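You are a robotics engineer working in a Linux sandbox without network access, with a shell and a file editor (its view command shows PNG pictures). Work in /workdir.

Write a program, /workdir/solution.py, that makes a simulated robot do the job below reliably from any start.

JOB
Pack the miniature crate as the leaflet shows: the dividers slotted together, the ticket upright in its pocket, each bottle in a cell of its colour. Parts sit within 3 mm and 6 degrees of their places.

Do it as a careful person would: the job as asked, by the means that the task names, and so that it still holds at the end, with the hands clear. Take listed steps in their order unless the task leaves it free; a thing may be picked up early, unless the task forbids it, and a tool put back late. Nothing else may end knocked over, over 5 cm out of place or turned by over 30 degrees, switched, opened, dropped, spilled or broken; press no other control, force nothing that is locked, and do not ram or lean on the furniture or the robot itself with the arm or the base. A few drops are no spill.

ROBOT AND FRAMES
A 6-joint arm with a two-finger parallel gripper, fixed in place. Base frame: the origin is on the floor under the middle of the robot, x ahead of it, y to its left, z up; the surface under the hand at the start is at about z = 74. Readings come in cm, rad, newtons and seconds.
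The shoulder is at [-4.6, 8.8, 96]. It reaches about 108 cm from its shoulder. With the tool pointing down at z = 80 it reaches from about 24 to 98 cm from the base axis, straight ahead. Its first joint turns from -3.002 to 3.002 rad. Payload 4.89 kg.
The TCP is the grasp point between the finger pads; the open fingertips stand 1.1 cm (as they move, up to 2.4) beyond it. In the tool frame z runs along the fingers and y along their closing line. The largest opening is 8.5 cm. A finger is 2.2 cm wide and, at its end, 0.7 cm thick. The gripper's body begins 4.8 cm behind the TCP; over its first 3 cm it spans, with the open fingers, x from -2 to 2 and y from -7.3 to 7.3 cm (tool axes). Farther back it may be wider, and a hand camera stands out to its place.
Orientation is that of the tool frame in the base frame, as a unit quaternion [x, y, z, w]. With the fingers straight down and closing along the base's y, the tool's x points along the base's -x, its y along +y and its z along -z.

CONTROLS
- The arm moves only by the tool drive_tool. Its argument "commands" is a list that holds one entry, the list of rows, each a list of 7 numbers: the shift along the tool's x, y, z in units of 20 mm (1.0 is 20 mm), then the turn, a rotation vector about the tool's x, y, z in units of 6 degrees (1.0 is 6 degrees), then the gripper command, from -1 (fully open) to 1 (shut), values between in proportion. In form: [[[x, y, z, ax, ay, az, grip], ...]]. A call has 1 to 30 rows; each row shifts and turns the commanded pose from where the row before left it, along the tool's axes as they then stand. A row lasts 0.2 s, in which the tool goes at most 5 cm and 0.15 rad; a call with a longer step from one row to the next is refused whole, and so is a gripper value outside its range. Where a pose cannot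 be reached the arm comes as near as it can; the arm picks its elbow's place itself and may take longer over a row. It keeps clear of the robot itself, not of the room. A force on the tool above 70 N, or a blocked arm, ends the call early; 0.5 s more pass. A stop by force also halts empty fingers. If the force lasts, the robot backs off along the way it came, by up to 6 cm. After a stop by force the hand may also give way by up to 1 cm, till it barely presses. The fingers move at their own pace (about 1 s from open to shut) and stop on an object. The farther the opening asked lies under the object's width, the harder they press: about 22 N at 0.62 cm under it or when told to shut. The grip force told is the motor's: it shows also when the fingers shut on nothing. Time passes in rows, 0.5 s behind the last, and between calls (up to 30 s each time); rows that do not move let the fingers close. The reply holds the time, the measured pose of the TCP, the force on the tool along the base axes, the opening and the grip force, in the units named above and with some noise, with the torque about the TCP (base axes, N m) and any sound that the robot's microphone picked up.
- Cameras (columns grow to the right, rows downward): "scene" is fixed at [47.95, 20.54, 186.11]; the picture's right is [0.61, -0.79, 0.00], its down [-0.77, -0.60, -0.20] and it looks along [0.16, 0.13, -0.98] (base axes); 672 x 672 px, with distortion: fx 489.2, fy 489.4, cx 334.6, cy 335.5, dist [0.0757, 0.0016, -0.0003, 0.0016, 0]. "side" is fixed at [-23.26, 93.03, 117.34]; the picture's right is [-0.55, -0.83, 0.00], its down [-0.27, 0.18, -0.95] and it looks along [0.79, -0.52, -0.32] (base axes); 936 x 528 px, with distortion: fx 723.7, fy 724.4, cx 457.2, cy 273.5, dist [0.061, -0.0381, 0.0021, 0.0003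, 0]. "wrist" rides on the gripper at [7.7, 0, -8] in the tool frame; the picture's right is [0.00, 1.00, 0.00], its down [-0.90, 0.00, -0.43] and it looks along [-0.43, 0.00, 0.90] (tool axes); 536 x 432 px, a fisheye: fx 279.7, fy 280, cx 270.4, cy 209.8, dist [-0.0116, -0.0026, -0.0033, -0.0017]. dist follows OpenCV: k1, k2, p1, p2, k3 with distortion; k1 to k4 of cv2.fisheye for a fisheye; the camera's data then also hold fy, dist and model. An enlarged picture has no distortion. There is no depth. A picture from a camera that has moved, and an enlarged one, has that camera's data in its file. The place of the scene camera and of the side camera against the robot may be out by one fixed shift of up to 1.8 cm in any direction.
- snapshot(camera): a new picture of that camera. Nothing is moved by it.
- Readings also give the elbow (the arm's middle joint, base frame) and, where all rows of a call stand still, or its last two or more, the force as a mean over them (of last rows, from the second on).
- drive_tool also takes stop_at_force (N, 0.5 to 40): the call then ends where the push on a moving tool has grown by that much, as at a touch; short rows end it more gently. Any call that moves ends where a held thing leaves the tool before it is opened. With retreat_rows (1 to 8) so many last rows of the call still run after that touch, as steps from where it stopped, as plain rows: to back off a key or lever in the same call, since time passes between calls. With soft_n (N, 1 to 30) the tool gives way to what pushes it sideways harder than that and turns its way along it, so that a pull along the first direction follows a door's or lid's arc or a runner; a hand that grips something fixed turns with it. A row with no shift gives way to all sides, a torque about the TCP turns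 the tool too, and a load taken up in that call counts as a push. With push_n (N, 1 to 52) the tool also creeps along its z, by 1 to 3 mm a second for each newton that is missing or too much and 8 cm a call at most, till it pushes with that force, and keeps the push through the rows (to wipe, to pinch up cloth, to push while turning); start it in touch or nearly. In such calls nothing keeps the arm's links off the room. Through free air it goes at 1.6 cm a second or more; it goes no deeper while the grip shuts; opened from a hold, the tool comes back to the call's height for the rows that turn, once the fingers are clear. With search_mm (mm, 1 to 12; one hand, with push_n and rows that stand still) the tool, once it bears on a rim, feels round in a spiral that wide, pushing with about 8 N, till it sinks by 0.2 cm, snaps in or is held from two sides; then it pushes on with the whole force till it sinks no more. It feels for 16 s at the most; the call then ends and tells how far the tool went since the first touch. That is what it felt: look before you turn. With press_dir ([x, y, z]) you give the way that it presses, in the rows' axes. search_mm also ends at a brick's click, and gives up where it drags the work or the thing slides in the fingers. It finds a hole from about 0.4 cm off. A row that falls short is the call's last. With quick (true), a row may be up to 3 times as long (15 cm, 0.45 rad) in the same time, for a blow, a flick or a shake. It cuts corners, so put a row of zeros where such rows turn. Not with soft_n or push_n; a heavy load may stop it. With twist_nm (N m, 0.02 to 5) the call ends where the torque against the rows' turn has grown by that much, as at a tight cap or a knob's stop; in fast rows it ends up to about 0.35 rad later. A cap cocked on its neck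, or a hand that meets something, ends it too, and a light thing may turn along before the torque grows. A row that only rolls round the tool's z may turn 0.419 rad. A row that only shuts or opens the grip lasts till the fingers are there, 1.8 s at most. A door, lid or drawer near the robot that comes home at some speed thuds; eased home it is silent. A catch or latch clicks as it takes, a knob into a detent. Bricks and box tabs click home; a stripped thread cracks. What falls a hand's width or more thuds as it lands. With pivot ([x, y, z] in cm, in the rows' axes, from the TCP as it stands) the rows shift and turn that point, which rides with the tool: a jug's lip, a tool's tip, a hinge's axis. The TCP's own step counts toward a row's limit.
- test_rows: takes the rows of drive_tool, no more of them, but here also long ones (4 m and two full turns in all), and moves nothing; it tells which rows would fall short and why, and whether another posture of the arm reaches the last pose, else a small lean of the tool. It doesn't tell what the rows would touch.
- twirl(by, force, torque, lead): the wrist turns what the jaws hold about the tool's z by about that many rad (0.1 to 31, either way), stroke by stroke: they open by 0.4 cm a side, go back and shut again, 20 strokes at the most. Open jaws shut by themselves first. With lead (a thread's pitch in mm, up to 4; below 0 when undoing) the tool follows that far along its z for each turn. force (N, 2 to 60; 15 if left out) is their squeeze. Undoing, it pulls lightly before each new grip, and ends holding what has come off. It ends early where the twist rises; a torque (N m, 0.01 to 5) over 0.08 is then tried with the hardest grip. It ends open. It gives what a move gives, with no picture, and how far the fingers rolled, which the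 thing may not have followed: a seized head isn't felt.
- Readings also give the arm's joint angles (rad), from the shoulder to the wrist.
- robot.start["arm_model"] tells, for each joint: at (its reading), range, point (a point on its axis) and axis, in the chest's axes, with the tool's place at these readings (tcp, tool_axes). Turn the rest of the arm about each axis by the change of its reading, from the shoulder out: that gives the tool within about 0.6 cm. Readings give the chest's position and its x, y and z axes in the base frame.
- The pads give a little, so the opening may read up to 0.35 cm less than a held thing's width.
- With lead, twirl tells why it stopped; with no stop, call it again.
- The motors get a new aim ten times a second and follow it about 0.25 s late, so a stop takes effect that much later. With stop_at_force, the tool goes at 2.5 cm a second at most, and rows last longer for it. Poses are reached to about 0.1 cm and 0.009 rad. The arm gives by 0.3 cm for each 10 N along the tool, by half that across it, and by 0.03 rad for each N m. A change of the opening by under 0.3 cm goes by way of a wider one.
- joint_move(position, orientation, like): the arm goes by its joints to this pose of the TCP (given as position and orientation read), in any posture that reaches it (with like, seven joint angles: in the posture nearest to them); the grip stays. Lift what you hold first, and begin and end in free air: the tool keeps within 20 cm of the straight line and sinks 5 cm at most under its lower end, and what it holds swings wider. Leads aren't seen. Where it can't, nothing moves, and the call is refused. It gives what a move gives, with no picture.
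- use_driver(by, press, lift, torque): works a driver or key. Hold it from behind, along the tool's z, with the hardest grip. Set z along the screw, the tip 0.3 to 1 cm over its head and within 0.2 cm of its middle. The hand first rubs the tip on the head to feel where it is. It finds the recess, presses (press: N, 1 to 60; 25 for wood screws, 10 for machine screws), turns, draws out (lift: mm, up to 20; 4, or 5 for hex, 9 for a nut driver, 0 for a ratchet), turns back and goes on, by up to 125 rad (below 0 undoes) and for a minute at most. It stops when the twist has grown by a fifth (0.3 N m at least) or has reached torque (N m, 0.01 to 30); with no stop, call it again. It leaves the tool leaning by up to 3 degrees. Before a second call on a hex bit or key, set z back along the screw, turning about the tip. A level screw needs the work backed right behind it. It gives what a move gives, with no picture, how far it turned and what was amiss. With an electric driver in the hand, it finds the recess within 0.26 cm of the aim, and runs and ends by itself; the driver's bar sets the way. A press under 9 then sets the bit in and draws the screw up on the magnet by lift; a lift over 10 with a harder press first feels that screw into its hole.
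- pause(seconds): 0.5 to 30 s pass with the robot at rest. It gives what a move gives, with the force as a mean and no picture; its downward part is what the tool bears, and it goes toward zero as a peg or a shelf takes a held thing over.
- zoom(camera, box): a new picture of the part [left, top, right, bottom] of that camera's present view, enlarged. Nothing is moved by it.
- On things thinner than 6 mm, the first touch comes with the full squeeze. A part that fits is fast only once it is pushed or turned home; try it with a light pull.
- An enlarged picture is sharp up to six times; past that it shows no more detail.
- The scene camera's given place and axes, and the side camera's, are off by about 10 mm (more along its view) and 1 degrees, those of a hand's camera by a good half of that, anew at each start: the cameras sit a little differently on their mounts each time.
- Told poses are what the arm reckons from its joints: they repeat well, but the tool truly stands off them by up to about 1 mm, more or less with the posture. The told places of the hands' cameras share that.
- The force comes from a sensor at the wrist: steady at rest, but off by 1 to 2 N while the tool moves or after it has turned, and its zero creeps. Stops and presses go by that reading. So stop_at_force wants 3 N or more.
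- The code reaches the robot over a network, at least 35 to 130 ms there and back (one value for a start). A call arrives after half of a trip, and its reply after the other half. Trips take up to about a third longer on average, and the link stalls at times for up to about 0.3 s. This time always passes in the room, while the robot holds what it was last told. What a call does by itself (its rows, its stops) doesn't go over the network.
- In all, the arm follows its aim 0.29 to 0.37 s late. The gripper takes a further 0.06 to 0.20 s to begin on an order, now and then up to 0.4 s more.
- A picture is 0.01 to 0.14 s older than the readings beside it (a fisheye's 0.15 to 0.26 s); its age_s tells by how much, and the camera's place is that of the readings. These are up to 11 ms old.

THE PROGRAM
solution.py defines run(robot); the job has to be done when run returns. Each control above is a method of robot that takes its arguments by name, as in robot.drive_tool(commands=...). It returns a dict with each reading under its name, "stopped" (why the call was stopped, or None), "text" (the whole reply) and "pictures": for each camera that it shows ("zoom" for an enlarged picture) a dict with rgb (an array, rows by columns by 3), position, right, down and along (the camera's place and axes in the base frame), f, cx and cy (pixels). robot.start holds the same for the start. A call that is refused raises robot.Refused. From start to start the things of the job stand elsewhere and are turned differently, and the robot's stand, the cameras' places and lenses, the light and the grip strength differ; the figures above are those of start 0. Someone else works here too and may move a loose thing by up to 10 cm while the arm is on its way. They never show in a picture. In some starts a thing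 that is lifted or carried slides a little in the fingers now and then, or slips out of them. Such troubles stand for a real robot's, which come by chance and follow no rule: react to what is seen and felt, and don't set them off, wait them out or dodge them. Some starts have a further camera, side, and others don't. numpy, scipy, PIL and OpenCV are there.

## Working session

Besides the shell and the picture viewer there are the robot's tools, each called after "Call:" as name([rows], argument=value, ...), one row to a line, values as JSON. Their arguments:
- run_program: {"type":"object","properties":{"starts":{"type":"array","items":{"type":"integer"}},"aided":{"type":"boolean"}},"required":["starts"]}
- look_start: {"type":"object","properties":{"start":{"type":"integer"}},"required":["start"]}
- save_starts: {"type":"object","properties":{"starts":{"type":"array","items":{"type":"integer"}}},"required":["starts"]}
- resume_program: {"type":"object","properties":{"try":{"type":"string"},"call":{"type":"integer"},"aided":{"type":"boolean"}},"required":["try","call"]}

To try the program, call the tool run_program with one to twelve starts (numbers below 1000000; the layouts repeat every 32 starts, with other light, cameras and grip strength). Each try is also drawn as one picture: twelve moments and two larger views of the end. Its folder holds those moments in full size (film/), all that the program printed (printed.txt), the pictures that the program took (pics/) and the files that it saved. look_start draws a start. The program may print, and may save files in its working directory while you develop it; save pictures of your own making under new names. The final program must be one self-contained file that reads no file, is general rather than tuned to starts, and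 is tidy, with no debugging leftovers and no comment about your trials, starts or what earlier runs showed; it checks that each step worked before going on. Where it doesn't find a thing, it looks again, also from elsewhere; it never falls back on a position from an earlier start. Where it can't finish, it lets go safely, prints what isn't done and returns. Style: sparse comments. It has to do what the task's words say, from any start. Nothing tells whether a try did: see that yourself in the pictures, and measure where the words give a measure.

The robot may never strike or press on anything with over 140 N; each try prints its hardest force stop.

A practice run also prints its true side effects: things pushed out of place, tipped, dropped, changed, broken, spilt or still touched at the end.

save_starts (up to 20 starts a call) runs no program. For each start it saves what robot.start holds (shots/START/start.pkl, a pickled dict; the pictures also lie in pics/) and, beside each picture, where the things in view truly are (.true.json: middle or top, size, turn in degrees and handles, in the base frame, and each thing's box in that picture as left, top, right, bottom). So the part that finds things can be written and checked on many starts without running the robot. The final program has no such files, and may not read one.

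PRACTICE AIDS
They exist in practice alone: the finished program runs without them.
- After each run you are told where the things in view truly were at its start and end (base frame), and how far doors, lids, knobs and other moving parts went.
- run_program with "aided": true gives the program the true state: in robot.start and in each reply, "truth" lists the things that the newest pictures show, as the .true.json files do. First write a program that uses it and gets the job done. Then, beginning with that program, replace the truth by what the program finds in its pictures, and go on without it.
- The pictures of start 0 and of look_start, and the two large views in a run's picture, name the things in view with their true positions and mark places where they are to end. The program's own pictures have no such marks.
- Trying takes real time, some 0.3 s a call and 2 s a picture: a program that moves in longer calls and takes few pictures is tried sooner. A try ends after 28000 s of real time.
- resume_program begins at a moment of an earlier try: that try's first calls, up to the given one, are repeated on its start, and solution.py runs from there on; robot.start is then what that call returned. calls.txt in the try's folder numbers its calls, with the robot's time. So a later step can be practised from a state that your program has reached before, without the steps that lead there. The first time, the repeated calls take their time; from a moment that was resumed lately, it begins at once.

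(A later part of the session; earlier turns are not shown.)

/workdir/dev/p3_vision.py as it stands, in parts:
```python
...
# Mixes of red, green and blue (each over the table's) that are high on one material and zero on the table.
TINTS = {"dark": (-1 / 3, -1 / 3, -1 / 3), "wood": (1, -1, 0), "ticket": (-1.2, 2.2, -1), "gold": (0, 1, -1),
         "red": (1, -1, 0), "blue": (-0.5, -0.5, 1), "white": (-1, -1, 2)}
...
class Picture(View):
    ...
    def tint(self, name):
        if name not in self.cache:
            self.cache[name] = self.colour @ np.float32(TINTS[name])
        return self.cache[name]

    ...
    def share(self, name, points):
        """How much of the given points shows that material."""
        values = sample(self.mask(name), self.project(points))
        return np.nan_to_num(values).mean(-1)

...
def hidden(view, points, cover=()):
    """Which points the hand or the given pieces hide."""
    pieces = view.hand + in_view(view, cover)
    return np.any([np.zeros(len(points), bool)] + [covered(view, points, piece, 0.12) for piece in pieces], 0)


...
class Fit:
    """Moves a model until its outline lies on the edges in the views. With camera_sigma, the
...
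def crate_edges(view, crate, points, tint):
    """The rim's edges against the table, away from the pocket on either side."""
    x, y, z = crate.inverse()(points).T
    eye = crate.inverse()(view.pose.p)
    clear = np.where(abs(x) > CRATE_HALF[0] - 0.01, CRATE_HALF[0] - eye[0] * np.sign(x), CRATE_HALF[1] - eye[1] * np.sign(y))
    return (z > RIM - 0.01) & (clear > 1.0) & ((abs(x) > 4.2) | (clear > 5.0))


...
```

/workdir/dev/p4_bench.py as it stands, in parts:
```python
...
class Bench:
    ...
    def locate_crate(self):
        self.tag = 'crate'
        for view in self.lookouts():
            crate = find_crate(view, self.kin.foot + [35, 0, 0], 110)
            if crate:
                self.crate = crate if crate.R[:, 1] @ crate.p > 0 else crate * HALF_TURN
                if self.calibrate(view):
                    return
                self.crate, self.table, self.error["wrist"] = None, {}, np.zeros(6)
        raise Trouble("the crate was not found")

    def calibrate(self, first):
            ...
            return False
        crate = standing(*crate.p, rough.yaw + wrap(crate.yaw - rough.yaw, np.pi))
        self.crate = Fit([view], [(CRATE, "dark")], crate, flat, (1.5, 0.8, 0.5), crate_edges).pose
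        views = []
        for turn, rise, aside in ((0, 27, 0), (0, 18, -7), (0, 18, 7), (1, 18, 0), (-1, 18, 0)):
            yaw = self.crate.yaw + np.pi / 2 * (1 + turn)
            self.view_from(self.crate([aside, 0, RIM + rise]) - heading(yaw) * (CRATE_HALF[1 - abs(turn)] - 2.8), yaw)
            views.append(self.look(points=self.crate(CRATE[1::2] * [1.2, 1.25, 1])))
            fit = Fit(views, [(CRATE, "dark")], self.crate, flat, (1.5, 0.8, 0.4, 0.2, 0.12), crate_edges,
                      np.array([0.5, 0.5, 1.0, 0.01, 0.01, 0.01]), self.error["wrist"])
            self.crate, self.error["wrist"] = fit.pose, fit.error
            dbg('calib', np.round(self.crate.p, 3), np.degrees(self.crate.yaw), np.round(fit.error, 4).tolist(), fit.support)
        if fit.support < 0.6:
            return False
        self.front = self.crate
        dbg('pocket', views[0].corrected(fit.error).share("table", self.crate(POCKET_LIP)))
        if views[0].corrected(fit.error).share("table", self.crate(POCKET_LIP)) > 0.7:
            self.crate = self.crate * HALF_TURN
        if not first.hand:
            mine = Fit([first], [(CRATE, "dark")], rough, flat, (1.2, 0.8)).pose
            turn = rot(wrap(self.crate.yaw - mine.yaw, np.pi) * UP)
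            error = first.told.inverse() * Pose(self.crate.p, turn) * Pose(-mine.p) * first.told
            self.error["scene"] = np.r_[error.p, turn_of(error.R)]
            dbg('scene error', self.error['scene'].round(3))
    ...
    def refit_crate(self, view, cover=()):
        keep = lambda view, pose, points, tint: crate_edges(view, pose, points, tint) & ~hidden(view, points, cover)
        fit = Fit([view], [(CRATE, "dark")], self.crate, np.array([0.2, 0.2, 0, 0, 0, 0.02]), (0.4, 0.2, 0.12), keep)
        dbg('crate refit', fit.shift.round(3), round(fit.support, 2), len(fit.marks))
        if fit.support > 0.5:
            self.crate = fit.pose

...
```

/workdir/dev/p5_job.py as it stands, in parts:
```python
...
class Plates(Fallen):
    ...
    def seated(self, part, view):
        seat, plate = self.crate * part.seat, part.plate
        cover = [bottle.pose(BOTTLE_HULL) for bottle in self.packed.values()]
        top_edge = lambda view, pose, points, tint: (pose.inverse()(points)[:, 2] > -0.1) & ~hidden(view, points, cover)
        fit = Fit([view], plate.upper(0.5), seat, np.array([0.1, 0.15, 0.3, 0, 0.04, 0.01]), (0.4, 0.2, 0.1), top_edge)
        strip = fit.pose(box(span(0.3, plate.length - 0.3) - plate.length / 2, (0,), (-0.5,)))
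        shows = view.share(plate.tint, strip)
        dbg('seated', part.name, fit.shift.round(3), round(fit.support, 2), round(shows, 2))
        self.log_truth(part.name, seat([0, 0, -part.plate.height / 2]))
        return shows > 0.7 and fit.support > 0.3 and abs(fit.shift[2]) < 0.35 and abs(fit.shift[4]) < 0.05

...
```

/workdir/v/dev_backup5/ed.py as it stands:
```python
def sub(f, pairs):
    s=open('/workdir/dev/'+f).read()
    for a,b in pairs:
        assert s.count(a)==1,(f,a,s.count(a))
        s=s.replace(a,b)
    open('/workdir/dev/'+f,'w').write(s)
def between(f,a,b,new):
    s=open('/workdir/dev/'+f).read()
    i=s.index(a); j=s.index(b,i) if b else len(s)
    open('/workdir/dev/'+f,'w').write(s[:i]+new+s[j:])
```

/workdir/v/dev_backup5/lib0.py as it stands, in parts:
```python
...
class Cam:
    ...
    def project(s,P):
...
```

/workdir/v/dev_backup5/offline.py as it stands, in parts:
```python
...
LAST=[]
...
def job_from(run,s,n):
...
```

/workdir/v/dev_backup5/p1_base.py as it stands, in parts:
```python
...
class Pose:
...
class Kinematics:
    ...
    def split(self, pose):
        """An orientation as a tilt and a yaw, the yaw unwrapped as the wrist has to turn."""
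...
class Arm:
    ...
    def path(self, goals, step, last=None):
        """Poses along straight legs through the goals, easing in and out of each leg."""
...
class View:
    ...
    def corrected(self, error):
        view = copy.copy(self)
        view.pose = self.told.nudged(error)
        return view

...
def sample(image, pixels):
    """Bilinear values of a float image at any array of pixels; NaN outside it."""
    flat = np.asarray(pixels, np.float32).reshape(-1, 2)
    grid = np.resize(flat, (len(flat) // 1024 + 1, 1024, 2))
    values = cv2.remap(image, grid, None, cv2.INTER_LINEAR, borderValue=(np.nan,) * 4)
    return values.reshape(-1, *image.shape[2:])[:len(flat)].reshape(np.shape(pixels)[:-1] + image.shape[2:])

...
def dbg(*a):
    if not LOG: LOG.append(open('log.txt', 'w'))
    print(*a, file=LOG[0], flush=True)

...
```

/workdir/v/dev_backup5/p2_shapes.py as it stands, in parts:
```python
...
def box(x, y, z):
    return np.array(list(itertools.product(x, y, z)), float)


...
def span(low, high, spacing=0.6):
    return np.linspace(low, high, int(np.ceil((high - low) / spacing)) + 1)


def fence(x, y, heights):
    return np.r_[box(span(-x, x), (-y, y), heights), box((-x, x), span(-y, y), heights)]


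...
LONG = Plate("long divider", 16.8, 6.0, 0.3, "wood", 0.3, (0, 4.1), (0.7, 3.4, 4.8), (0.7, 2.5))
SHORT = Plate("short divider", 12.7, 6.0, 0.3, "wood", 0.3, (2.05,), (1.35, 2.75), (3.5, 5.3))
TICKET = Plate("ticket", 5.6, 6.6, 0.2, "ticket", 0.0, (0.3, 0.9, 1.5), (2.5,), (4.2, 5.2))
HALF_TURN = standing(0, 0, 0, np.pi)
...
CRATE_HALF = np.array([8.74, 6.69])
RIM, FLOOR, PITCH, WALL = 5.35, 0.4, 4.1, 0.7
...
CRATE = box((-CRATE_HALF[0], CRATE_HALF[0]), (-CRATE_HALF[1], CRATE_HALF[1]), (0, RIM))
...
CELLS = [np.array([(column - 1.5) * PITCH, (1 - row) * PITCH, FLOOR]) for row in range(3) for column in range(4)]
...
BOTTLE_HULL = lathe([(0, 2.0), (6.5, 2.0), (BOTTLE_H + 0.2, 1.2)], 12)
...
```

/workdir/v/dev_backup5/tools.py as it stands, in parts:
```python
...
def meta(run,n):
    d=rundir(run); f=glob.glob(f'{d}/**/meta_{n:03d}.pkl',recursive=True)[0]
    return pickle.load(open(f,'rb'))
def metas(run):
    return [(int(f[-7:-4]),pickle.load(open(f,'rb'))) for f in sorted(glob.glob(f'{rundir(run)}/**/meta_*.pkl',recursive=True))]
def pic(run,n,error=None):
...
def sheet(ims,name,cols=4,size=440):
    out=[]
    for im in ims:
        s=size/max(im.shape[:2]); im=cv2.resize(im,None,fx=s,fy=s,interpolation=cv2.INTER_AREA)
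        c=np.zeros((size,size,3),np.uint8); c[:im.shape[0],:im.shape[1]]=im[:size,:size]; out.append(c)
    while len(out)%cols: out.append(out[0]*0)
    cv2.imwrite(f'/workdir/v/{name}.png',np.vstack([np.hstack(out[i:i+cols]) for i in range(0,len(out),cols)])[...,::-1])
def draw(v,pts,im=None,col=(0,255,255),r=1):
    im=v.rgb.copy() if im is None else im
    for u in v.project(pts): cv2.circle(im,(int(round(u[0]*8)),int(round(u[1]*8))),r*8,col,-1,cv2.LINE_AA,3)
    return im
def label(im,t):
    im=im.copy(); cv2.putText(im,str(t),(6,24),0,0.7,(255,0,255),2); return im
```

View /workdir/v/t.png

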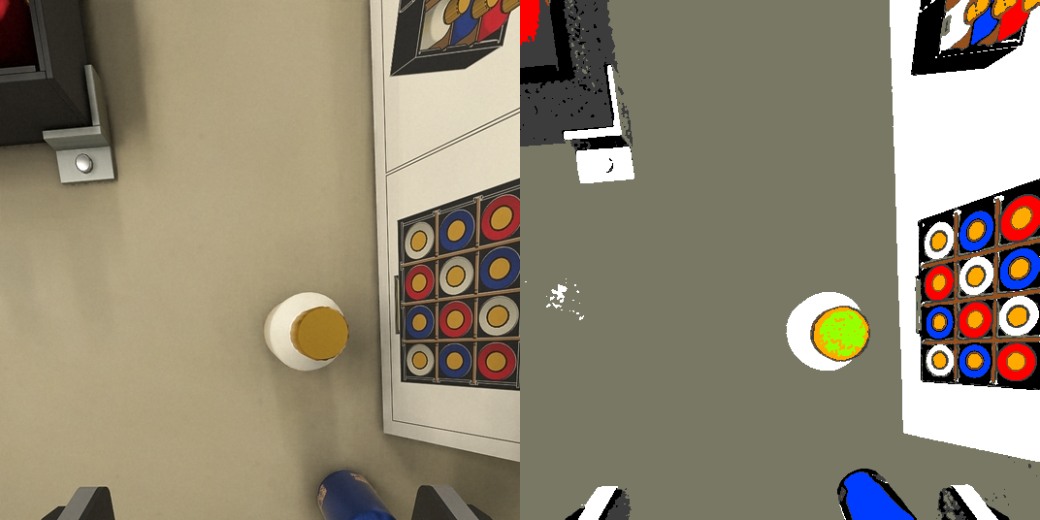

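```bash
cd /workdir/dev; for r in 021 023; do grep -E '^(calib|crate refit)' /workdir/runs/${r}_start14/log.txt | cut -c1-130 | head -11; done; cat > /tmp/t3.py <<'EOF'
import sys; sys.path.insert(0,'/workdir/dev')
from tools import *
ims=[]
print([(n,m['tag'],m['name']) for n,m in metas((26,14))][:12])
for n in (4,5,21,22):
    v=pic((26,14),n,meta((26,14),17)['error']); c=Pose(*meta((26,14),17)['crate'])
    fit=Fit([v],[(CRATE,'dark')],c,np.array([0.2,0.2,0,0,0,0.02]),(0.4,0.2,0.12),crate_edges)
    print(n,fit.shift.round(2),fit.support)
    im=draw(v,c(fence(*CRATE_HALF,(RIM,))),col=(255,0,0))
    if len(fit.marks): im=draw(v,fit.pose(fit.marks),im)
    ims.append(label(im,n))
sheet(ims,'t',2,560)
EOF
python3 /tmp/t3.py
```

```text
calib [47.638 66.141 74.   ] -44.86564058139575 [-0.0061, 0.0029, -0.1212, 0.0016, 0.0055, 0.0026] 0.925
calib [47.226 66.091 74.   ] -41.505627939953385 [0.0179, -0.0826, -0.1804, 0.0083, 0.0302, -0.0504] 0.95
calib [47.724 66.429 74.   ] -45.0036189919105 [0.06, 0.7727, 0.2164, 0.0047, 0.0069, 0.0061] 0.8791666666666667
calib [47.683 66.058 74.   ] -44.96568497045234 [-0.1668, 0.4838, 0.0719, 0.0037, 0.0071, 0.0052] 0.8798798798798799
calib [47.684 66.052 74.   ] -44.96049211743155 [-0.1612, 0.4981, 0.0818, 0.0046, 0.0069, 0.0051] 0.8615023474178404
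crate refit [ 0.002  0.011  0.     0.     0.    -0.   ] 0.72 84
crate refit [-0.073 -0.052  0.     0.     0.    -0.008] 0.71 132
crate refit [ 0.015  0.02   0.     0.     0.    -0.   ] 0.56 57
crate refit [ 0.     0.002  0.     0.     0.    -0.   ] 0.71 132
crate refit [-0.017 -0.01   0.     0.     0.     0.001] 0.73 114
crate refit [0.018 0.006 0.    0.    0.    0.   ] 0.7 131
calib [47.516 65.993 74.   ] -44.888485193445995 [-0.0054, 0.024, -0.1201, 0.0114, 0.005, 0.0024] 0.925
calib [47.26  65.947 74.   ] -41.136355608677924 [-0.1657, -0.111, -0.221, 0.012, 0.0346, -0.0552] 0.95
calib [48.898 65.085 74.   ] -44.60701253793776 [-1.752, 1.6711, 0.3169, 0.0558, 0.0105, 0.0006] 0.6895833333333333
calib [47.691 66.051 74.   ] -45.010775267697 [-0.175, 0.4705, 0.068, 0.0031, 0.0071, 0.0059] 0.8558558558558559
calib [47.689 66.049 74.   ] -45.01328076982454 [-0.1699, 0.486, 0.0787, 0.0039, 0.007, 0.0059] 0.8450704225352113
crate refit [-0.007  0.014  0.     0.     0.     0.001] 0.74 85
crate refit [-0.005 -0.011  0.     0.     0.    -0.002] 0.72 133
crate refit [-0.042  0.337  0.     0.     0.     0.001] 0.72 72
crate refit [ 0.023 -0.266  0.     0.     0.    -0.001] 0.71 132
crate refit [-0.015  0.021  0.     0.     0.     0.001] 0.73 114
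crate refit [ 0.01  -0.019  0.     0.     0.    -0.001] 0.7 130
[(1, 'crate', 'scene'), (2, 'crate', 'wrist'), (3, 'crate', 'wrist'), (4, 'crate', 'wrist'), (5, 'crate', 'wrist'), (6, 'crate', 'wrist'), (7, 'crate', 'wrist'), (8, 'leaflet', 'wrist'), (9, 'leaflet', 'wrist'), (10, 'leaflet', 'scene'), (11, 'leaflet', 'scene'), (12, 'leaflet', 'wrist')]
4 [-0.02  0.    0.    0.    0.   -0.  ] 0.98125
5 [ 0.01 -0.    0.    0.    0.    0.  ] 0.93125
21 [-0.03  0.32  0.    0.    0.    0.  ] 0.6761904761904762
22 [ 0.03 -0.06  0.    0.    0.    0.  ] 0.6935483870967742
```

View /workdir/v/t.png

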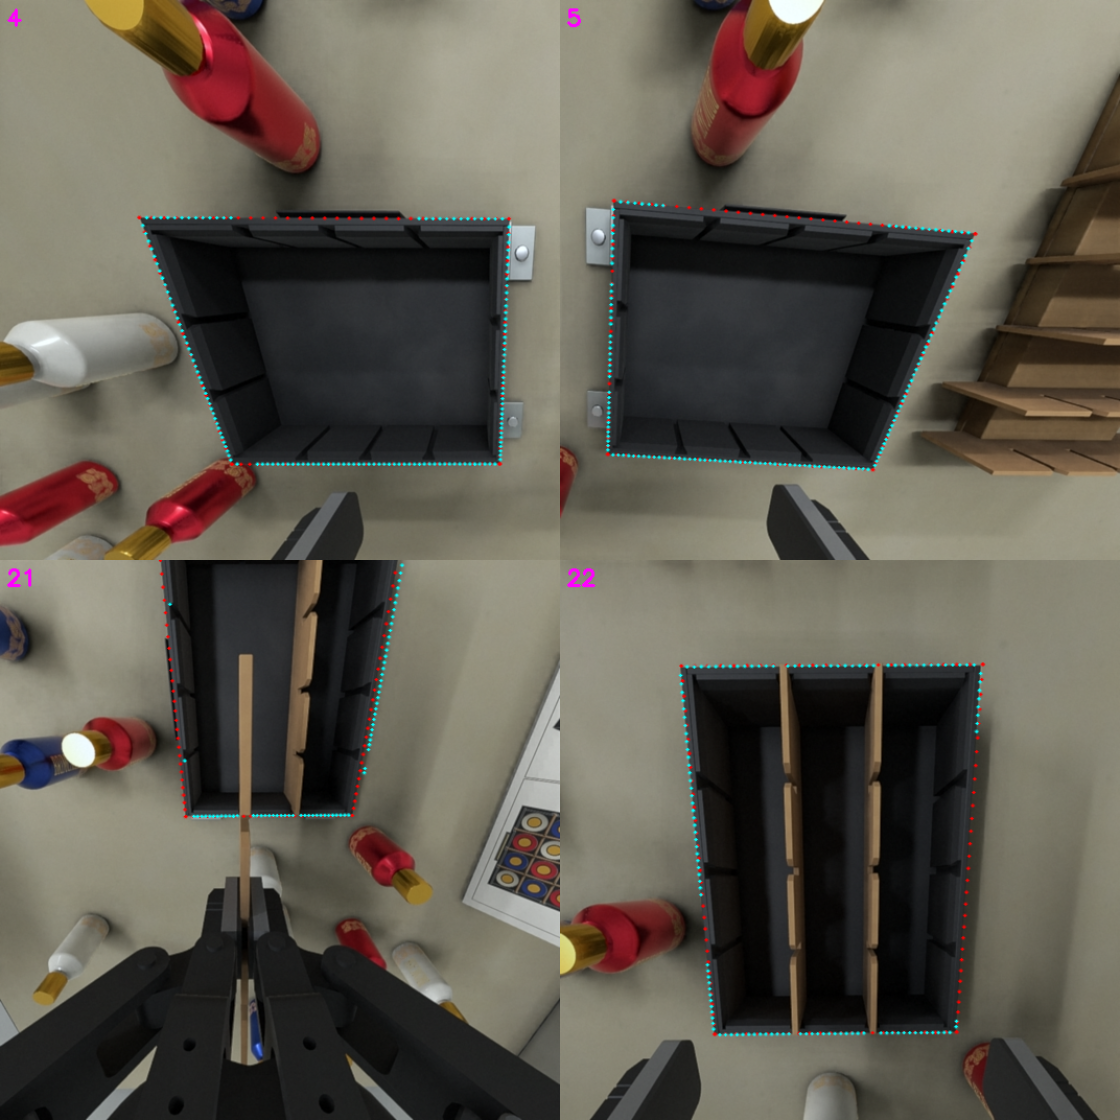

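```bash
cd /workdir/dev; cat > /tmp/t3.py <<'EOF'
import sys; sys.path.insert(0,'/workdir/dev')
from tools import *
np.set_printoptions(linewidth=220,suppress=True)
ims=[]
for n in (21,22):
    v=pic((26,14),n,meta((26,14),17)['error']); c=Pose(*meta((26,14),17)['crate'])
    for side in (1,-1):
        ys=side*(CRATE_HALF[1]+np.arange(-0.6,0.9,0.1))
        P=np.array([[[x,y,RIM] for y in ys] for x in ((-7,-6.5,-6) if side<0 else (-4,-3,3,4))])
        col=np.nanmean(sample(v.colour,v.project(c(P))),0)
        print(n,side,'g',col[:,1].round(2)); print('     cool',np.log(col[:,2]/col[:,1]).round(2))
    u=v.project(c([0,CRATE_HALF[1],RIM])).astype(int); ims.append(np.uint8(np.clip(v.rgb[max(0,u[1]-70):u[1]+70,u[0]-70:u[0]+70]*1.8,0,255)))
sheet(ims,'t',2,420)
EOF
python3 /tmp/t3.py
```

```text
21 1 g [0.22 0.24 0.28 0.35 0.39 0.38 0.41 0.47 0.53 0.64 0.77 0.84 0.87 0.89 0.89]
     cool [ 0.2   0.2   0.2   0.2   0.19  0.15  0.07  0.01 -0.02 -0.02 -0.    0.    0.    0.    0.  ]
21 -1 g [0.21 0.39 0.51 0.47 0.5  0.59 0.86 1.04 1.05 1.06 1.07 1.09 1.1  1.1  1.11]
     cool [0.14 0.18 0.2  0.21 0.19 0.14 0.07 0.03 0.02 0.01 0.01 0.02 0.01 0.02 0.02]
22 1 g [0.21 0.25 0.3  0.37 0.35 0.34 0.38 0.39 0.4  0.42 0.43 0.47 0.54 0.67 0.76]
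     cool [ 0.2   0.2   0.2   0.19  0.18  0.1  -0.01 -0.04 -0.04 -0.05 -0.04 -0.04 -0.02 -0.01 -0.  ]
22 -1 g [0.15 0.18 0.42 0.49 0.43 0.49 0.58 0.91 1.01 1.01 1.02 1.03 1.04 1.04 1.04]
     cool [0.06 0.13 0.19 0.2  0.2  0.19 0.12 0.05 0.02 0.01 0.01 0.02 0.01 0.02 0.02]
```

View /workdir/v/t.png

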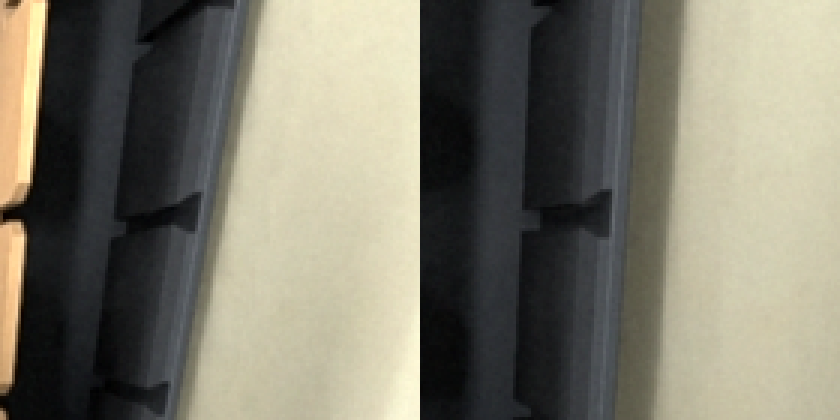

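```bash
cd /workdir/dev; cat > ev_rim.py <<'EOF'
import sys; sys.path.insert(0,'/workdir/dev')
from tools import *
np.set_printoptions(linewidth=220,suppress=True,precision=2)
KS=[0,3,5,8]
res={k:[] for k in KS}; sup={k:[] for k in KS}
for d in [d for r in sys.argv[1:] for d in sorted(glob.glob(f'/workdir/runs/{int(r):03d}_*'))]:
    run=(int(os.path.basename(d)[:3]),int(d.split('start')[-1])); ms=metas(run)
    cal=[n for n,m in ms if m['tag']=='crate'][-5:]
    use=[n for n,m in ms if m['tag'].endswith(('check','r placed','t placed','audit'))][:15]
    V={n:pic(run,n,np.zeros(6)) for n in cal+use}
    line=[]
    for k in KS:
        TINTS['dark']=(-1/3-k,-1/3,-1/3+k)
        for v in V.values(): v.cache={}
        f=Fit([V[n] for n in cal],[(CRATE,'dark')],V[cal[0]].crate,np.array([3,3,0,0,0,0.2]),(1.5,0.8,0.4,0.2,0.12),crate_edges,np.array([0.5,0.5,1.0,0.01,0.01,0.01]),np.zeros(6))
        c=f.pose
        if c.R[:,0]@V[use[0]].crate.R[:,0]<0: c=c*HALF_TURN
        S=[]
        for n in use:
            v=V[n].corrected(f.error); m=v.meta
            cover=[Pose(c(CELLS[j]))(BOTTLE_HULL) for j in m['packed']]
            if m['tag'].endswith('check') and m['held']:
                pl={'l':LONG,'s':SHORT,'t':TICKET}[m['tag'][0]]; cover=[(v.tool*Pose(*m['held']))(pl.corners)]
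            keep=lambda view,pose,points,tint: crate_edges(view,pose,points,tint)&~hidden(view,points,cover)
            g=Fit([v],[(CRATE,'dark')],c,np.array([0.2,0.2,0,0,0,0.02]),(0.4,0.2,0.12),keep)
            S.append(np.r_[g.shift[:2],g.shift[5]*8,g.support])
        S=np.array(S); res[k].append(S); sup[k].append(f.support)
        line.append('k%d cal %.2f max %.2f sup %.2f'%(k,f.support,abs(S[:,:3]).max(),S[:,3].mean()))
    print(run,' | '.join(line),flush=True)
for k in KS:
    S=np.concatenate(res[k]); print(k,'rms',np.sqrt((S[:,:3]**2).mean(0)).round(3).tolist(),'>0.15:',(abs(S[:,:3]).max(1)>0.15).sum(),'of',len(S),'sup',S[:,3].mean().round(2),S[:,3].min().round(2),'cal',np.mean(sup[k]).round(2),np.min(sup[k]).round(2))
EOF
timeout 570 python3 ev_rim.py 24 25 26 2>&1 | tail -30
```

```text
(24, 32) k0 cal 0.94 max 0.08 sup 0.87 | k3 cal 0.99 max 0.19 sup 0.91 | k5 cal 0.88 max 0.28 sup 0.84 | k8 cal 0.87 max 0.28 sup 0.83
(24, 33) k0 cal 0.89 max 0.09 sup 0.86 | k3 cal 0.92 max 0.13 sup 0.89 | k5 cal 0.88 max 0.17 sup 0.86 | k8 cal 0.85 max 0.19 sup 0.82
(24, 34) k0 cal 0.93 max 0.08 sup 0.85 | k3 cal 0.98 max 0.07 sup 0.90 | k5 cal 0.88 max 0.16 sup 0.87 | k8 cal 0.87 max 0.17 sup 0.84
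(24, 35) k0 cal 0.92 max 0.08 sup 0.82 | k3 cal 0.95 max 0.08 sup 0.89 | k5 cal 0.88 max 0.08 sup 0.87 | k8 cal 0.86 max 0.13 sup 0.86
(24, 36) k0 cal 0.94 max 0.11 sup 0.78 | k3 cal 0.94 max 0.11 sup 0.85 | k5 cal 0.88 max 0.14 sup 0.82 | k8 cal 0.86 max 0.15 sup 0.81
(24, 37) k0 cal 0.93 max 0.14 sup 0.92 | k3 cal 0.92 max 0.14 sup 0.87 | k5 cal 0.89 max 0.18 sup 0.86 | k8 cal 0.87 max 0.20 sup 0.83
(24, 38) k0 cal 0.92 max 0.10 sup 0.86 | k3 cal 0.91 max 0.20 sup 0.85 | k5 cal 0.87 max 0.21 sup 0.81 | k8 cal 0.86 max 0.21 sup 0.77
(24, 39) k0 cal 0.81 max 0.11 sup 0.77 | k3 cal 0.95 max 0.10 sup 0.86 | k5 cal 0.87 max 0.10 sup 0.85 | k8 cal 0.87 max 0.13 sup 0.84
(25, 40) k0 cal 0.90 max 0.17 sup 0.85 | k3 cal 0.94 max 0.17 sup 0.88 | k5 cal 0.89 max 0.15 sup 0.85 | k8 cal 0.85 max 0.16 sup 0.80
(25, 41) k0 cal 0.85 max 0.13 sup 0.84 | k3 cal 0.97 max 0.14 sup 0.93 | k5 cal 0.89 max 0.15 sup 0.88 | k8 cal 0.88 max 0.14 sup 0.87
(25, 42) k0 cal 0.87 max 0.12 sup 0.81 | k3 cal 0.98 max 0.22 sup 0.88 | k5 cal 0.89 max 0.20 sup 0.85 | k8 cal 0.89 max 0.19 sup 0.82
(25, 43) k0 cal 0.90 max 0.09 sup 0.85 | k3 cal 0.97 max 0.15 sup 0.90 | k5 cal 0.87 max 0.15 sup 0.86 | k8 cal 0.88 max 0.15 sup 0.84
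(25, 44) k0 cal 0.97 max 0.07 sup 0.89 | k3 cal 0.95 max 0.08 sup 0.90 | k5 cal 0.88 max 0.08 sup 0.88 | k8 cal 0.89 max 0.13 sup 0.84
(25, 45) k0 cal 0.96 max 0.11 sup 0.91 | k3 cal 0.96 max 0.12 sup 0.92 | k5 cal 0.88 max 0.12 sup 0.89 | k8 cal 0.88 max 0.16 sup 0.88
(25, 46) k0 cal 0.96 max 0.12 sup 0.89 | k3 cal 0.97 max 0.13 sup 0.91 | k5 cal 0.89 max 0.13 sup 0.87 | k8 cal 0.89 max 0.14 sup 0.85
(25, 47) k0 cal 0.85 max 0.05 sup 0.80 | k3 cal 0.96 max 0.05 sup 0.90 | k5 cal 0.87 max 0.05 sup 0.87 | k8 cal 0.87 max 0.07 sup 0.85
(26, 10) k0 cal 0.91 max 0.05 sup 0.82 | k3 cal 0.95 max 0.08 sup 0.97 | k5 cal 0.88 max 0.14 sup 0.94 | k8 cal 0.87 max 0.18 sup 0.90
(26, 11) k0 cal 0.89 max 0.06 sup 0.84 | k3 cal 0.98 max 0.07 sup 0.97 | k5 cal 0.89 max 0.06 sup 0.90 | k8 cal 0.89 max 0.06 sup 0.88
(26, 12) k0 cal 0.92 max 0.11 sup 0.85 | k3 cal 0.95 max 0.11 sup 0.92 | k5 cal 0.88 max 0.11 sup 0.90 | k8 cal 0.87 max 0.16 sup 0.83
Traceback (most recent call last):
  File "/workdir/dev/ev_rim.py", line 17, in <module>
    if c.R[:,0]@V[use[0]].crate.R[:,0]<0: c=c*HALF_TURN
                  ~~~^^^
IndexError: list index out of range
```

```bash
cd /workdir/dev; python3 - <<'EOF'
s=open('ev_rim.py').read()
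s=s.replace("KS=[0,3,5,8]","KS=[0,2,3,4,6]").replace("    V={n:pic","    if not use: continue\n    V={n:pic")
s=s.replace("        TINTS['dark']=(-1/3-k,-1/3,-1/3+k)\n        for v in V.values(): v.cache={}\n","        for v in V.values(): v.cache={'dark':np.float32(k*np.clip(v.colour[...,2]-v.colour[...,0],-0.05,0.1)-v.colour.mean(2))}\n")
s=s.replace("'k%d cal %.2f max %.2f sup %.2f'","'k%d %.2f %.2f %.2f'")
open('ev_rim.py','w').write(s)
EOF
(timeout 570 python3 ev_rim.py 24 23 > /tmp/a.txt 2>&1 &) ; timeout 570 python3 ev_rim.py 25 26 > /tmp/b.txt 2>&1; sleep 2; cat /tmp/a.txt /tmp/b.txt
```

```text
(24, 32) k0 0.94 0.08 0.87 | k2 0.99 0.08 0.93 | k3 0.99 0.08 0.93 | k4 0.99 0.08 0.93 | k6 0.99 0.07 0.92
(24, 33) k0 0.89 0.09 0.86 | k2 0.99 0.09 0.93 | k3 0.99 0.09 0.93 | k4 0.98 0.09 0.93 | k6 0.98 0.08 0.90
(24, 34) k0 0.93 0.08 0.85 | k2 0.99 0.08 0.95 | k3 0.99 0.08 0.95 | k4 1.00 0.09 0.94 | k6 0.99 0.09 0.93
(24, 35) k0 0.92 0.08 0.82 | k2 0.97 0.08 0.92 | k3 0.98 0.08 0.92 | k4 0.98 0.08 0.92 | k6 0.97 0.09 0.92
(24, 36) k0 0.94 0.11 0.78 | k2 0.98 0.11 0.90 | k3 0.99 0.11 0.92 | k4 0.99 0.11 0.92 | k6 0.97 0.11 0.90
(24, 37) k0 0.93 0.14 0.92 | k2 0.99 0.14 0.95 | k3 0.98 0.14 0.95 | k4 0.98 0.15 0.94 | k6 0.96 0.14 0.88
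(24, 38) k0 0.92 0.10 0.86 | k2 0.99 0.10 0.93 | k3 0.99 0.10 0.93 | k4 0.98 0.12 0.92 | k6 0.92 0.14 0.84
(24, 39) k0 0.81 0.11 0.77 | k2 0.92 0.10 0.84 | k3 0.96 0.10 0.90 | k4 0.98 0.10 0.93 | k6 0.98 0.10 0.93
(23, 10) k0 0.92 0.10 0.89 | k2 1.00 0.10 0.92 | k3 1.00 0.10 0.93 | k4 1.00 0.10 0.92 | k6 0.98 0.09 0.91
(23, 11) k0 0.89 0.09 0.82 | k2 0.99 0.09 0.91 | k3 0.99 0.09 0.92 | k4 0.99 0.09 0.92 | k6 0.98 0.09 0.91
(23, 14) k0 0.84 0.34 0.77 | k2 0.98 0.12 0.89 | k3 1.00 0.12 0.94 | k4 1.00 0.12 0.94 | k6 1.00 0.12 0.93
(23, 6) k0 0.93 0.11 0.85 | k2 0.99 0.11 0.92 | k3 0.98 0.11 0.93 | k4 0.98 0.11 0.93 | k6 0.98 0.13 0.93
0 rms [0.051, 0.057, 0.023] >0.15: 1 of 180 sup 0.84 0.55 cal 0.9 0.81
2 rms [0.05, 0.052, 0.023] >0.15: 0 of 180 sup 0.91 0.72 cal 0.98 0.92
3 rms [0.051, 0.052, 0.023] >0.15: 0 of 180 sup 0.93 0.69 cal 0.99 0.96
4 rms [0.051, 0.053, 0.023] >0.15: 0 of 180 sup 0.93 0.68 cal 0.99 0.98
6 rms [0.051, 0.054, 0.025] >0.15: 0 of 180 sup 0.91 0.65 cal 0.98 0.92
(25, 40) k0 0.90 0.17 0.85 | k2 0.99 0.17 0.92 | k3 0.99 0.17 0.94 | k4 0.99 0.17 0.94 | k6 0.98 0.16 0.89
(25, 41) k0 0.85 0.13 0.84 | k2 0.97 0.14 0.93 | k3 0.98 0.14 0.94 | k4 0.98 0.14 0.93 | k6 0.99 0.14 0.92
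(25, 42) k0 0.87 0.12 0.81 | k2 0.99 0.12 0.90 | k3 0.99 0.12 0.93 | k4 0.99 0.12 0.93 | k6 0.99 0.12 0.92
(25, 43) k0 0.90 0.09 0.85 | k2 0.99 0.09 0.92 | k3 0.99 0.09 0.94 | k4 0.99 0.09 0.93 | k6 0.99 0.09 0.93
(25, 44) k0 0.97 0.07 0.89 | k2 1.00 0.07 0.94 | k3 1.00 0.07 0.94 | k4 1.00 0.07 0.94 | k6 0.99 0.08 0.92
(25, 45) k0 0.96 0.11 0.91 | k2 0.99 0.12 0.94 | k3 0.99 0.11 0.94 | k4 0.99 0.11 0.93 | k6 0.98 0.12 0.91
(25, 46) k0 0.96 0.12 0.89 | k2 0.99 0.12 0.94 | k3 0.99 0.13 0.94 | k4 0.99 0.13 0.94 | k6 0.99 0.12 0.93
(25, 47) k0 0.85 0.05 0.80 | k2 0.97 0.05 0.87 | k3 0.98 0.05 0.92 | k4 0.98 0.05 0.93 | k6 0.98 0.05 0.92
(26, 10) k0 0.91 0.05 0.82 | k2 1.00 0.06 0.95 | k3 1.00 0.08 0.98 | k4 0.99 0.10 0.97 | k6 0.98 0.19 0.95
(26, 11) k0 0.89 0.06 0.84 | k2 0.99 0.06 0.95 | k3 0.99 0.06 0.97 | k4 0.99 0.06 0.97 | k6 0.98 0.06 0.96
(26, 12) k0 0.92 0.11 0.85 | k2 1.00 0.11 0.96 | k3 1.00 0.11 0.97 | k4 0.99 0.11 0.96 | k6 0.99 0.12 0.94
(26, 14) k0 0.83 0.32 0.73 | k2 0.98 0.13 0.87 | k3 1.00 0.13 0.94 | k4 1.00 0.13 0.95 | k6 0.99 0.12 0.95
(26, 15) k0 0.86 0.27 0.84 | k2 0.97 0.29 0.90 | k3 0.98 0.29 0.92 | k4 0.98 0.28 0.93 | k6 0.97 0.27 0.91
(26, 6) k0 0.94 0.04 0.87 | k2 0.98 0.04 0.95 | k3 0.99 0.04 0.95 | k4 0.98 0.04 0.95 | k6 0.98 0.04 0.94
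(26, 8) k0 0.84 0.07 0.82 | k2 0.95 0.06 0.94 | k3 0.96 0.06 0.97 | k4 0.97 0.06 0.97 | k6 0.97 0.07 0.96
0 rms [0.064, 0.055, 0.025] >0.15: 3 of 184 sup 0.84 0.62 cal 0.9 0.83
2 rms [0.064, 0.049, 0.025] >0.15: 2 of 184 sup 0.92 0.69 cal 0.98 0.95
3 rms [0.064, 0.05, 0.025] >0.15: 2 of 184 sup 0.94 0.69 cal 0.99 0.96
4 rms [0.064, 0.05, 0.025] >0.15: 2 of 184 sup 0.94 0.7 cal 0.99 0.97
6 rms [0.065, 0.051, 0.027] >0.15: 3 of 184 sup 0.93 0.67 cal 0.98 0.97
```

```bash
cd /workdir/dev; python3 - <<'EOF'
from ed import *
sub('p3_vision.py',[
('''TINTS = {"dark": (-1 / 3, -1 / 3, -1 / 3), "wood"''','''TINTS = {"dark": (-1, 0, 1), "wood"'''),
('''            self.cache[name] = self.colour @ np.float32(TINTS[name])
''','''            mix = self.colour @ np.float32(TINTS[name])
            # The crate is told from its shadow by its hue, and from pale metal by its darkness.
            self.cache[name] = 3.5 * np.clip(mix, -0.05, 0.1) - self.colour.mean(2) if name == "dark" else mix
''')])
sub('p4_bench.py',[
('''            fit = Fit(views, [(CRATE, "dark")], self.crate, flat, (1.5, 0.8, 0.4, 0.2, 0.12), crate_edges,
                      np.array([0.5, 0.5, 1.0, 0.01, 0.01, 0.01]), self.error["wrist"])
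            self.crate, self.error["wrist"] = fit.pose, fit.error
            dbg('calib', np.round(self.crate.p, 3), np.degrees(self.crate.yaw), np.round(fit.error, 4).tolist(), fit.support)
        if fit.support < 0.6:
            return False
        self.front = self.crate
''','''        fit = Fit(views, [(CRATE, "dark")], self.crate, flat, (1.5, 1.0, 0.7, 0.4, 0.2, 0.12), crate_edges,
                  np.array([0.5, 0.5, 1.0, 0.01, 0.01, 0.01]), np.zeros(6))
        dbg('calib', np.round(fit.pose.p, 3), np.degrees(fit.pose.yaw), np.round(fit.error, 4).tolist(), fit.support)
        if fit.support < 0.7:
            return False
        self.front, self.crate, self.error["wrist"] = fit.pose, fit.pose, fit.error
'''),
("self.crate, self.table, self.error[\"wrist\"] = None, {}, np.zeros(6)","self.crate, self.table = None, {}")])
import glob,re,numpy as np
np.set_printoptions(linewidth=200,suppress=True,precision=3)
S={}
for f in glob.glob('/workdir/runs/02[3-6]_*/log.txt'):
    for l in open(f):
        m=re.match(r'seated (.*?) \[(.*)\] (\S+) (\S+)',l)
        if m: S.setdefault(m[1],[]).append([*map(float,m[2].split()),float(m[3]),float(m[4])])
for k,v in S.items():
    v=np.array(v); print(k,len(v),'\n sd',v.std(0),'\n min',v.min(0),'\n max',v.max(0),'fail',((abs(v[:,2])>=.35)|(abs(v[:,4])>=.05)|(v[:,6]<=.3)|(v[:,7]<=.7)).sum())
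EOF
```

```text
long divider 54 
 sd [0.013 0.086 0.02  0.    0.006 0.002 0.015 0.004] 
 min [-0.024 -0.514 -0.135  0.    -0.012 -0.004  0.92   0.98 ] 
 max [ 0.025  0.1   -0.052  0.     0.014  0.005  0.98   1.   ] fail 0
short divider 78 
 sd [0.068 0.056 0.057 0.    0.019 0.003 0.025 0.   ] 
 min [-0.316 -0.111 -0.413  0.    -0.02  -0.015  0.87   1.   ] 
 max [0.067 0.112 0.034 0.    0.094 0.005 1.    1.   ] fail 5
ticket 78 
 sd [0.045 0.101 0.068 0.    0.017 0.004 0.034 0.293] 
 min [-0.099 -0.386 -0.109  0.    -0.032 -0.009  0.73   0.1  ] 
 max [0.08  0.164 0.229 0.    0.036 0.012 1.    1.   ] fail 37
```

```bash
cd /workdir/runs; for d in 02[3-5]_*; do echo -n "$d: "; grep -E '^seated ticket|  pic .* audit' $d/log.txt | awk '/audit/{if(!a)printf "| "; a=1; next} {printf "%s/%s ", $(NF-1), $NF}'; echo; done; cd /workdir/dev;  cat > /tmp/t4.py <<'EOF'
import sys; sys.path.insert(0,'/workdir/dev')
from tools import *
ims=[]
for run in [(24,32),(25,41)]:
    for n,m in metas(run):
        if m['tag']=='audit':
            v=pic(run,n); p=Pose(*m['parts'][-1][1])
            im=draw(v,p(box(span(-2.5,2.5),(0,),(-0.5,))),r=1)
            ims.append(label(im,n))
sheet(ims,'t',3,420)
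EOF
python3 /tmp/t4.py
```

```text
023_start10: 1.0/1.0 | 1.0/0.31 1.0/0.63 1.0/1.0 
023_start11: 1.0/1.0 | 1.0/0.43 1.0/0.29 1.0/0.99 
023_start14: 1.0/1.0 | 1.0/0.21 1.0/0.34 1.0/1.0 
023_start6: 1.0/1.0 | 1.0/0.1 1.0/0.61 1.0/1.0 
024_start32: 1.0/1.0 | 1.0/0.49 1.0/0.62 1.0/0.76 
024_start33: 1.0/1.0 | 0.92/0.58 1.0/0.59 1.0/1.0 
024_start34: 0.73/1.0 | 1.0/0.56 1.0/0.51 1.0/1.0 
024_start35: 1.0/1.0 | 1.0/0.3 1.0/0.26 1.0/1.0 
024_start36: 1.0/1.0 | 1.0/0.52 1.0/0.69 1.0/1.0 
024_start37: 1.0/1.0 | 1.0/0.48 1.0/0.69 1.0/1.0 
024_start38: 1.0/1.0 | 1.0/0.48 1.0/0.81 
024_start39: 0.96/1.0 | 0.88/0.49 1.0/0.66 1.0/1.0 
025_start40: 1.0/1.0 | 1.0/0.65 1.0/0.91 
025_start41: 1.0/1.0 | 1.0/0.18 1.0/0.33 1.0/1.0 
025_start42: 1.0/1.0 | 1.0/0.49 1.0/0.68 1.0/1.0 
025_start43: 1.0/1.0 | 1.0/0.2 1.0/0.25 1.0/1.0 
025_start44: 1.0/1.0 | 1.0/0.17 1.0/0.52 1.0/1.0 
025_start45: 1.0/1.0 | 1.0/0.42 1.0/0.6 1.0/1.0 
025_start46: 1.0/1.0 | 1.0/0.31 1.0/0.39 1.0/1.0 
025_start47: 1.0/1.0 | 1.0/0.59 1.0/0.84 
```

View /workdir/v/t.png

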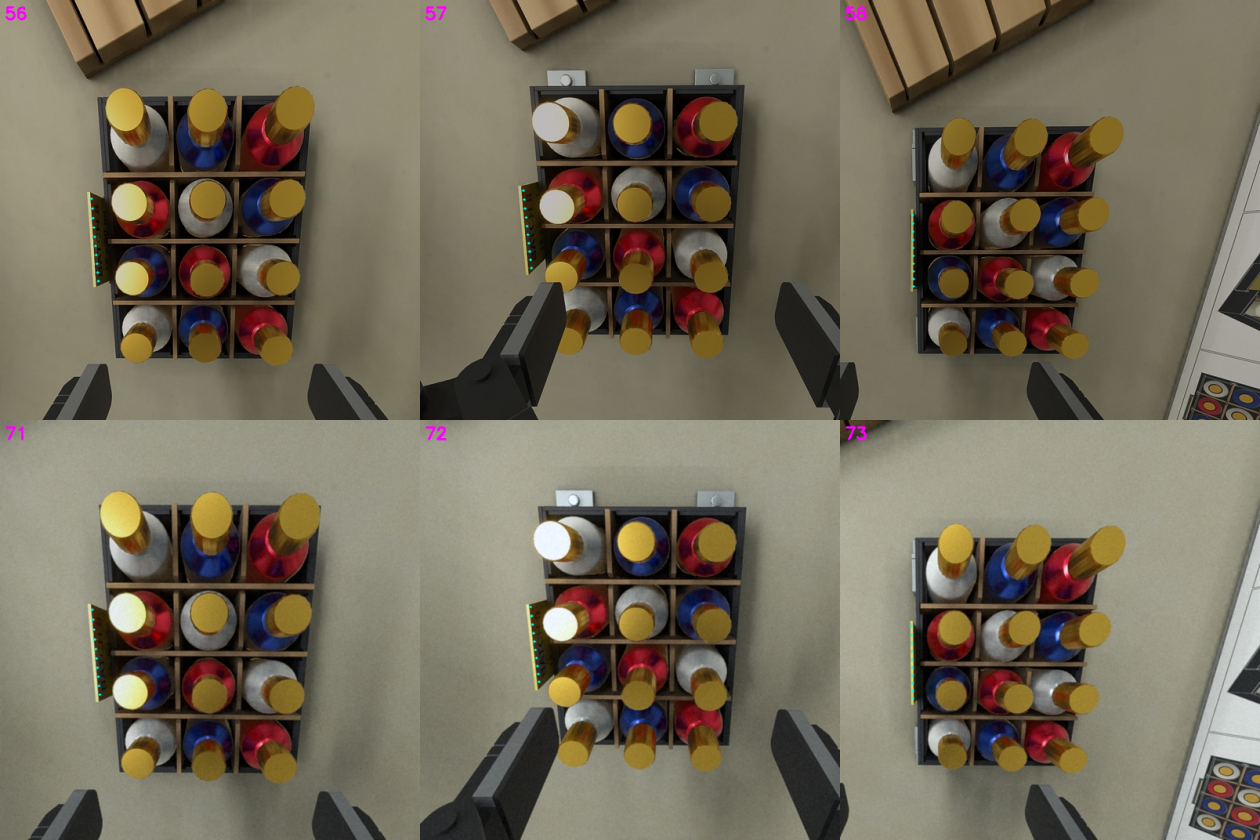

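```bash
cd /workdir/dev; python3 - <<'EOF'
from ed import *
sub('p5_job.py',[
('''        strip = fit.pose(box(span(0.3, plate.length - 0.3) - plate.length / 2, (0,), (-0.5,)))
        shows = view.share(plate.tint, strip)
''','''        shows = max(view.share(plate.tint, fit.pose(box(span(0.3, plate.length - 0.3) - plate.length / 2, (0,), (z,)))) for z in (0, -0.5))
''')])
EOF
cat > /tmp/t5.py <<'EOF'
import sys; sys.path.insert(0,'/workdir/dev')
from offline import *
pos=[];neg=[]
for r,ss in ((24,range(32,40)),(25,range(40,48))):
  for s in ss:
    for n,m in metas((r,s)):
        if m['tag']=='audit' or m['tag'].endswith('r placed'):
            job=job_from(r,s,n); job.truth=None; v=pic((r,s),n); job.refit_crate(v,[b.pose(BOTTLE_HULL) for b in job.packed.values()])
            if m['tag']=='audit':
                ok=job.seated(job.parts[-1],v); pos.append((ok,LAST[-1][-1]))
            else:
                k=sum(p.place=='crate' for p in job.parts)
                pos.append((job.seated(job.parts[k],v),LAST[-1][-1]))
                for p in job.parts[k+1:]:
                    neg.append((job.seated(p,v),LAST[-1][-1]))
pos=np.array(pos,float);neg=np.array(neg,float)
print(len(pos),pos[:,0].mean(),np.sort(pos[:,1])[:8],len(neg),neg[:,0].mean(),np.sort(neg[:,1])[-5:])
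EOF
python3 /tmp/t5.py
```

```text
128 0.796875 [0.18000001 0.18000001 0.18000001 0.19       0.25999999 0.27000001
 0.30000001 0.30000001] 240 0.0 [0.17       0.18000001 0.18000001 0.18000001 0.18000001]
```

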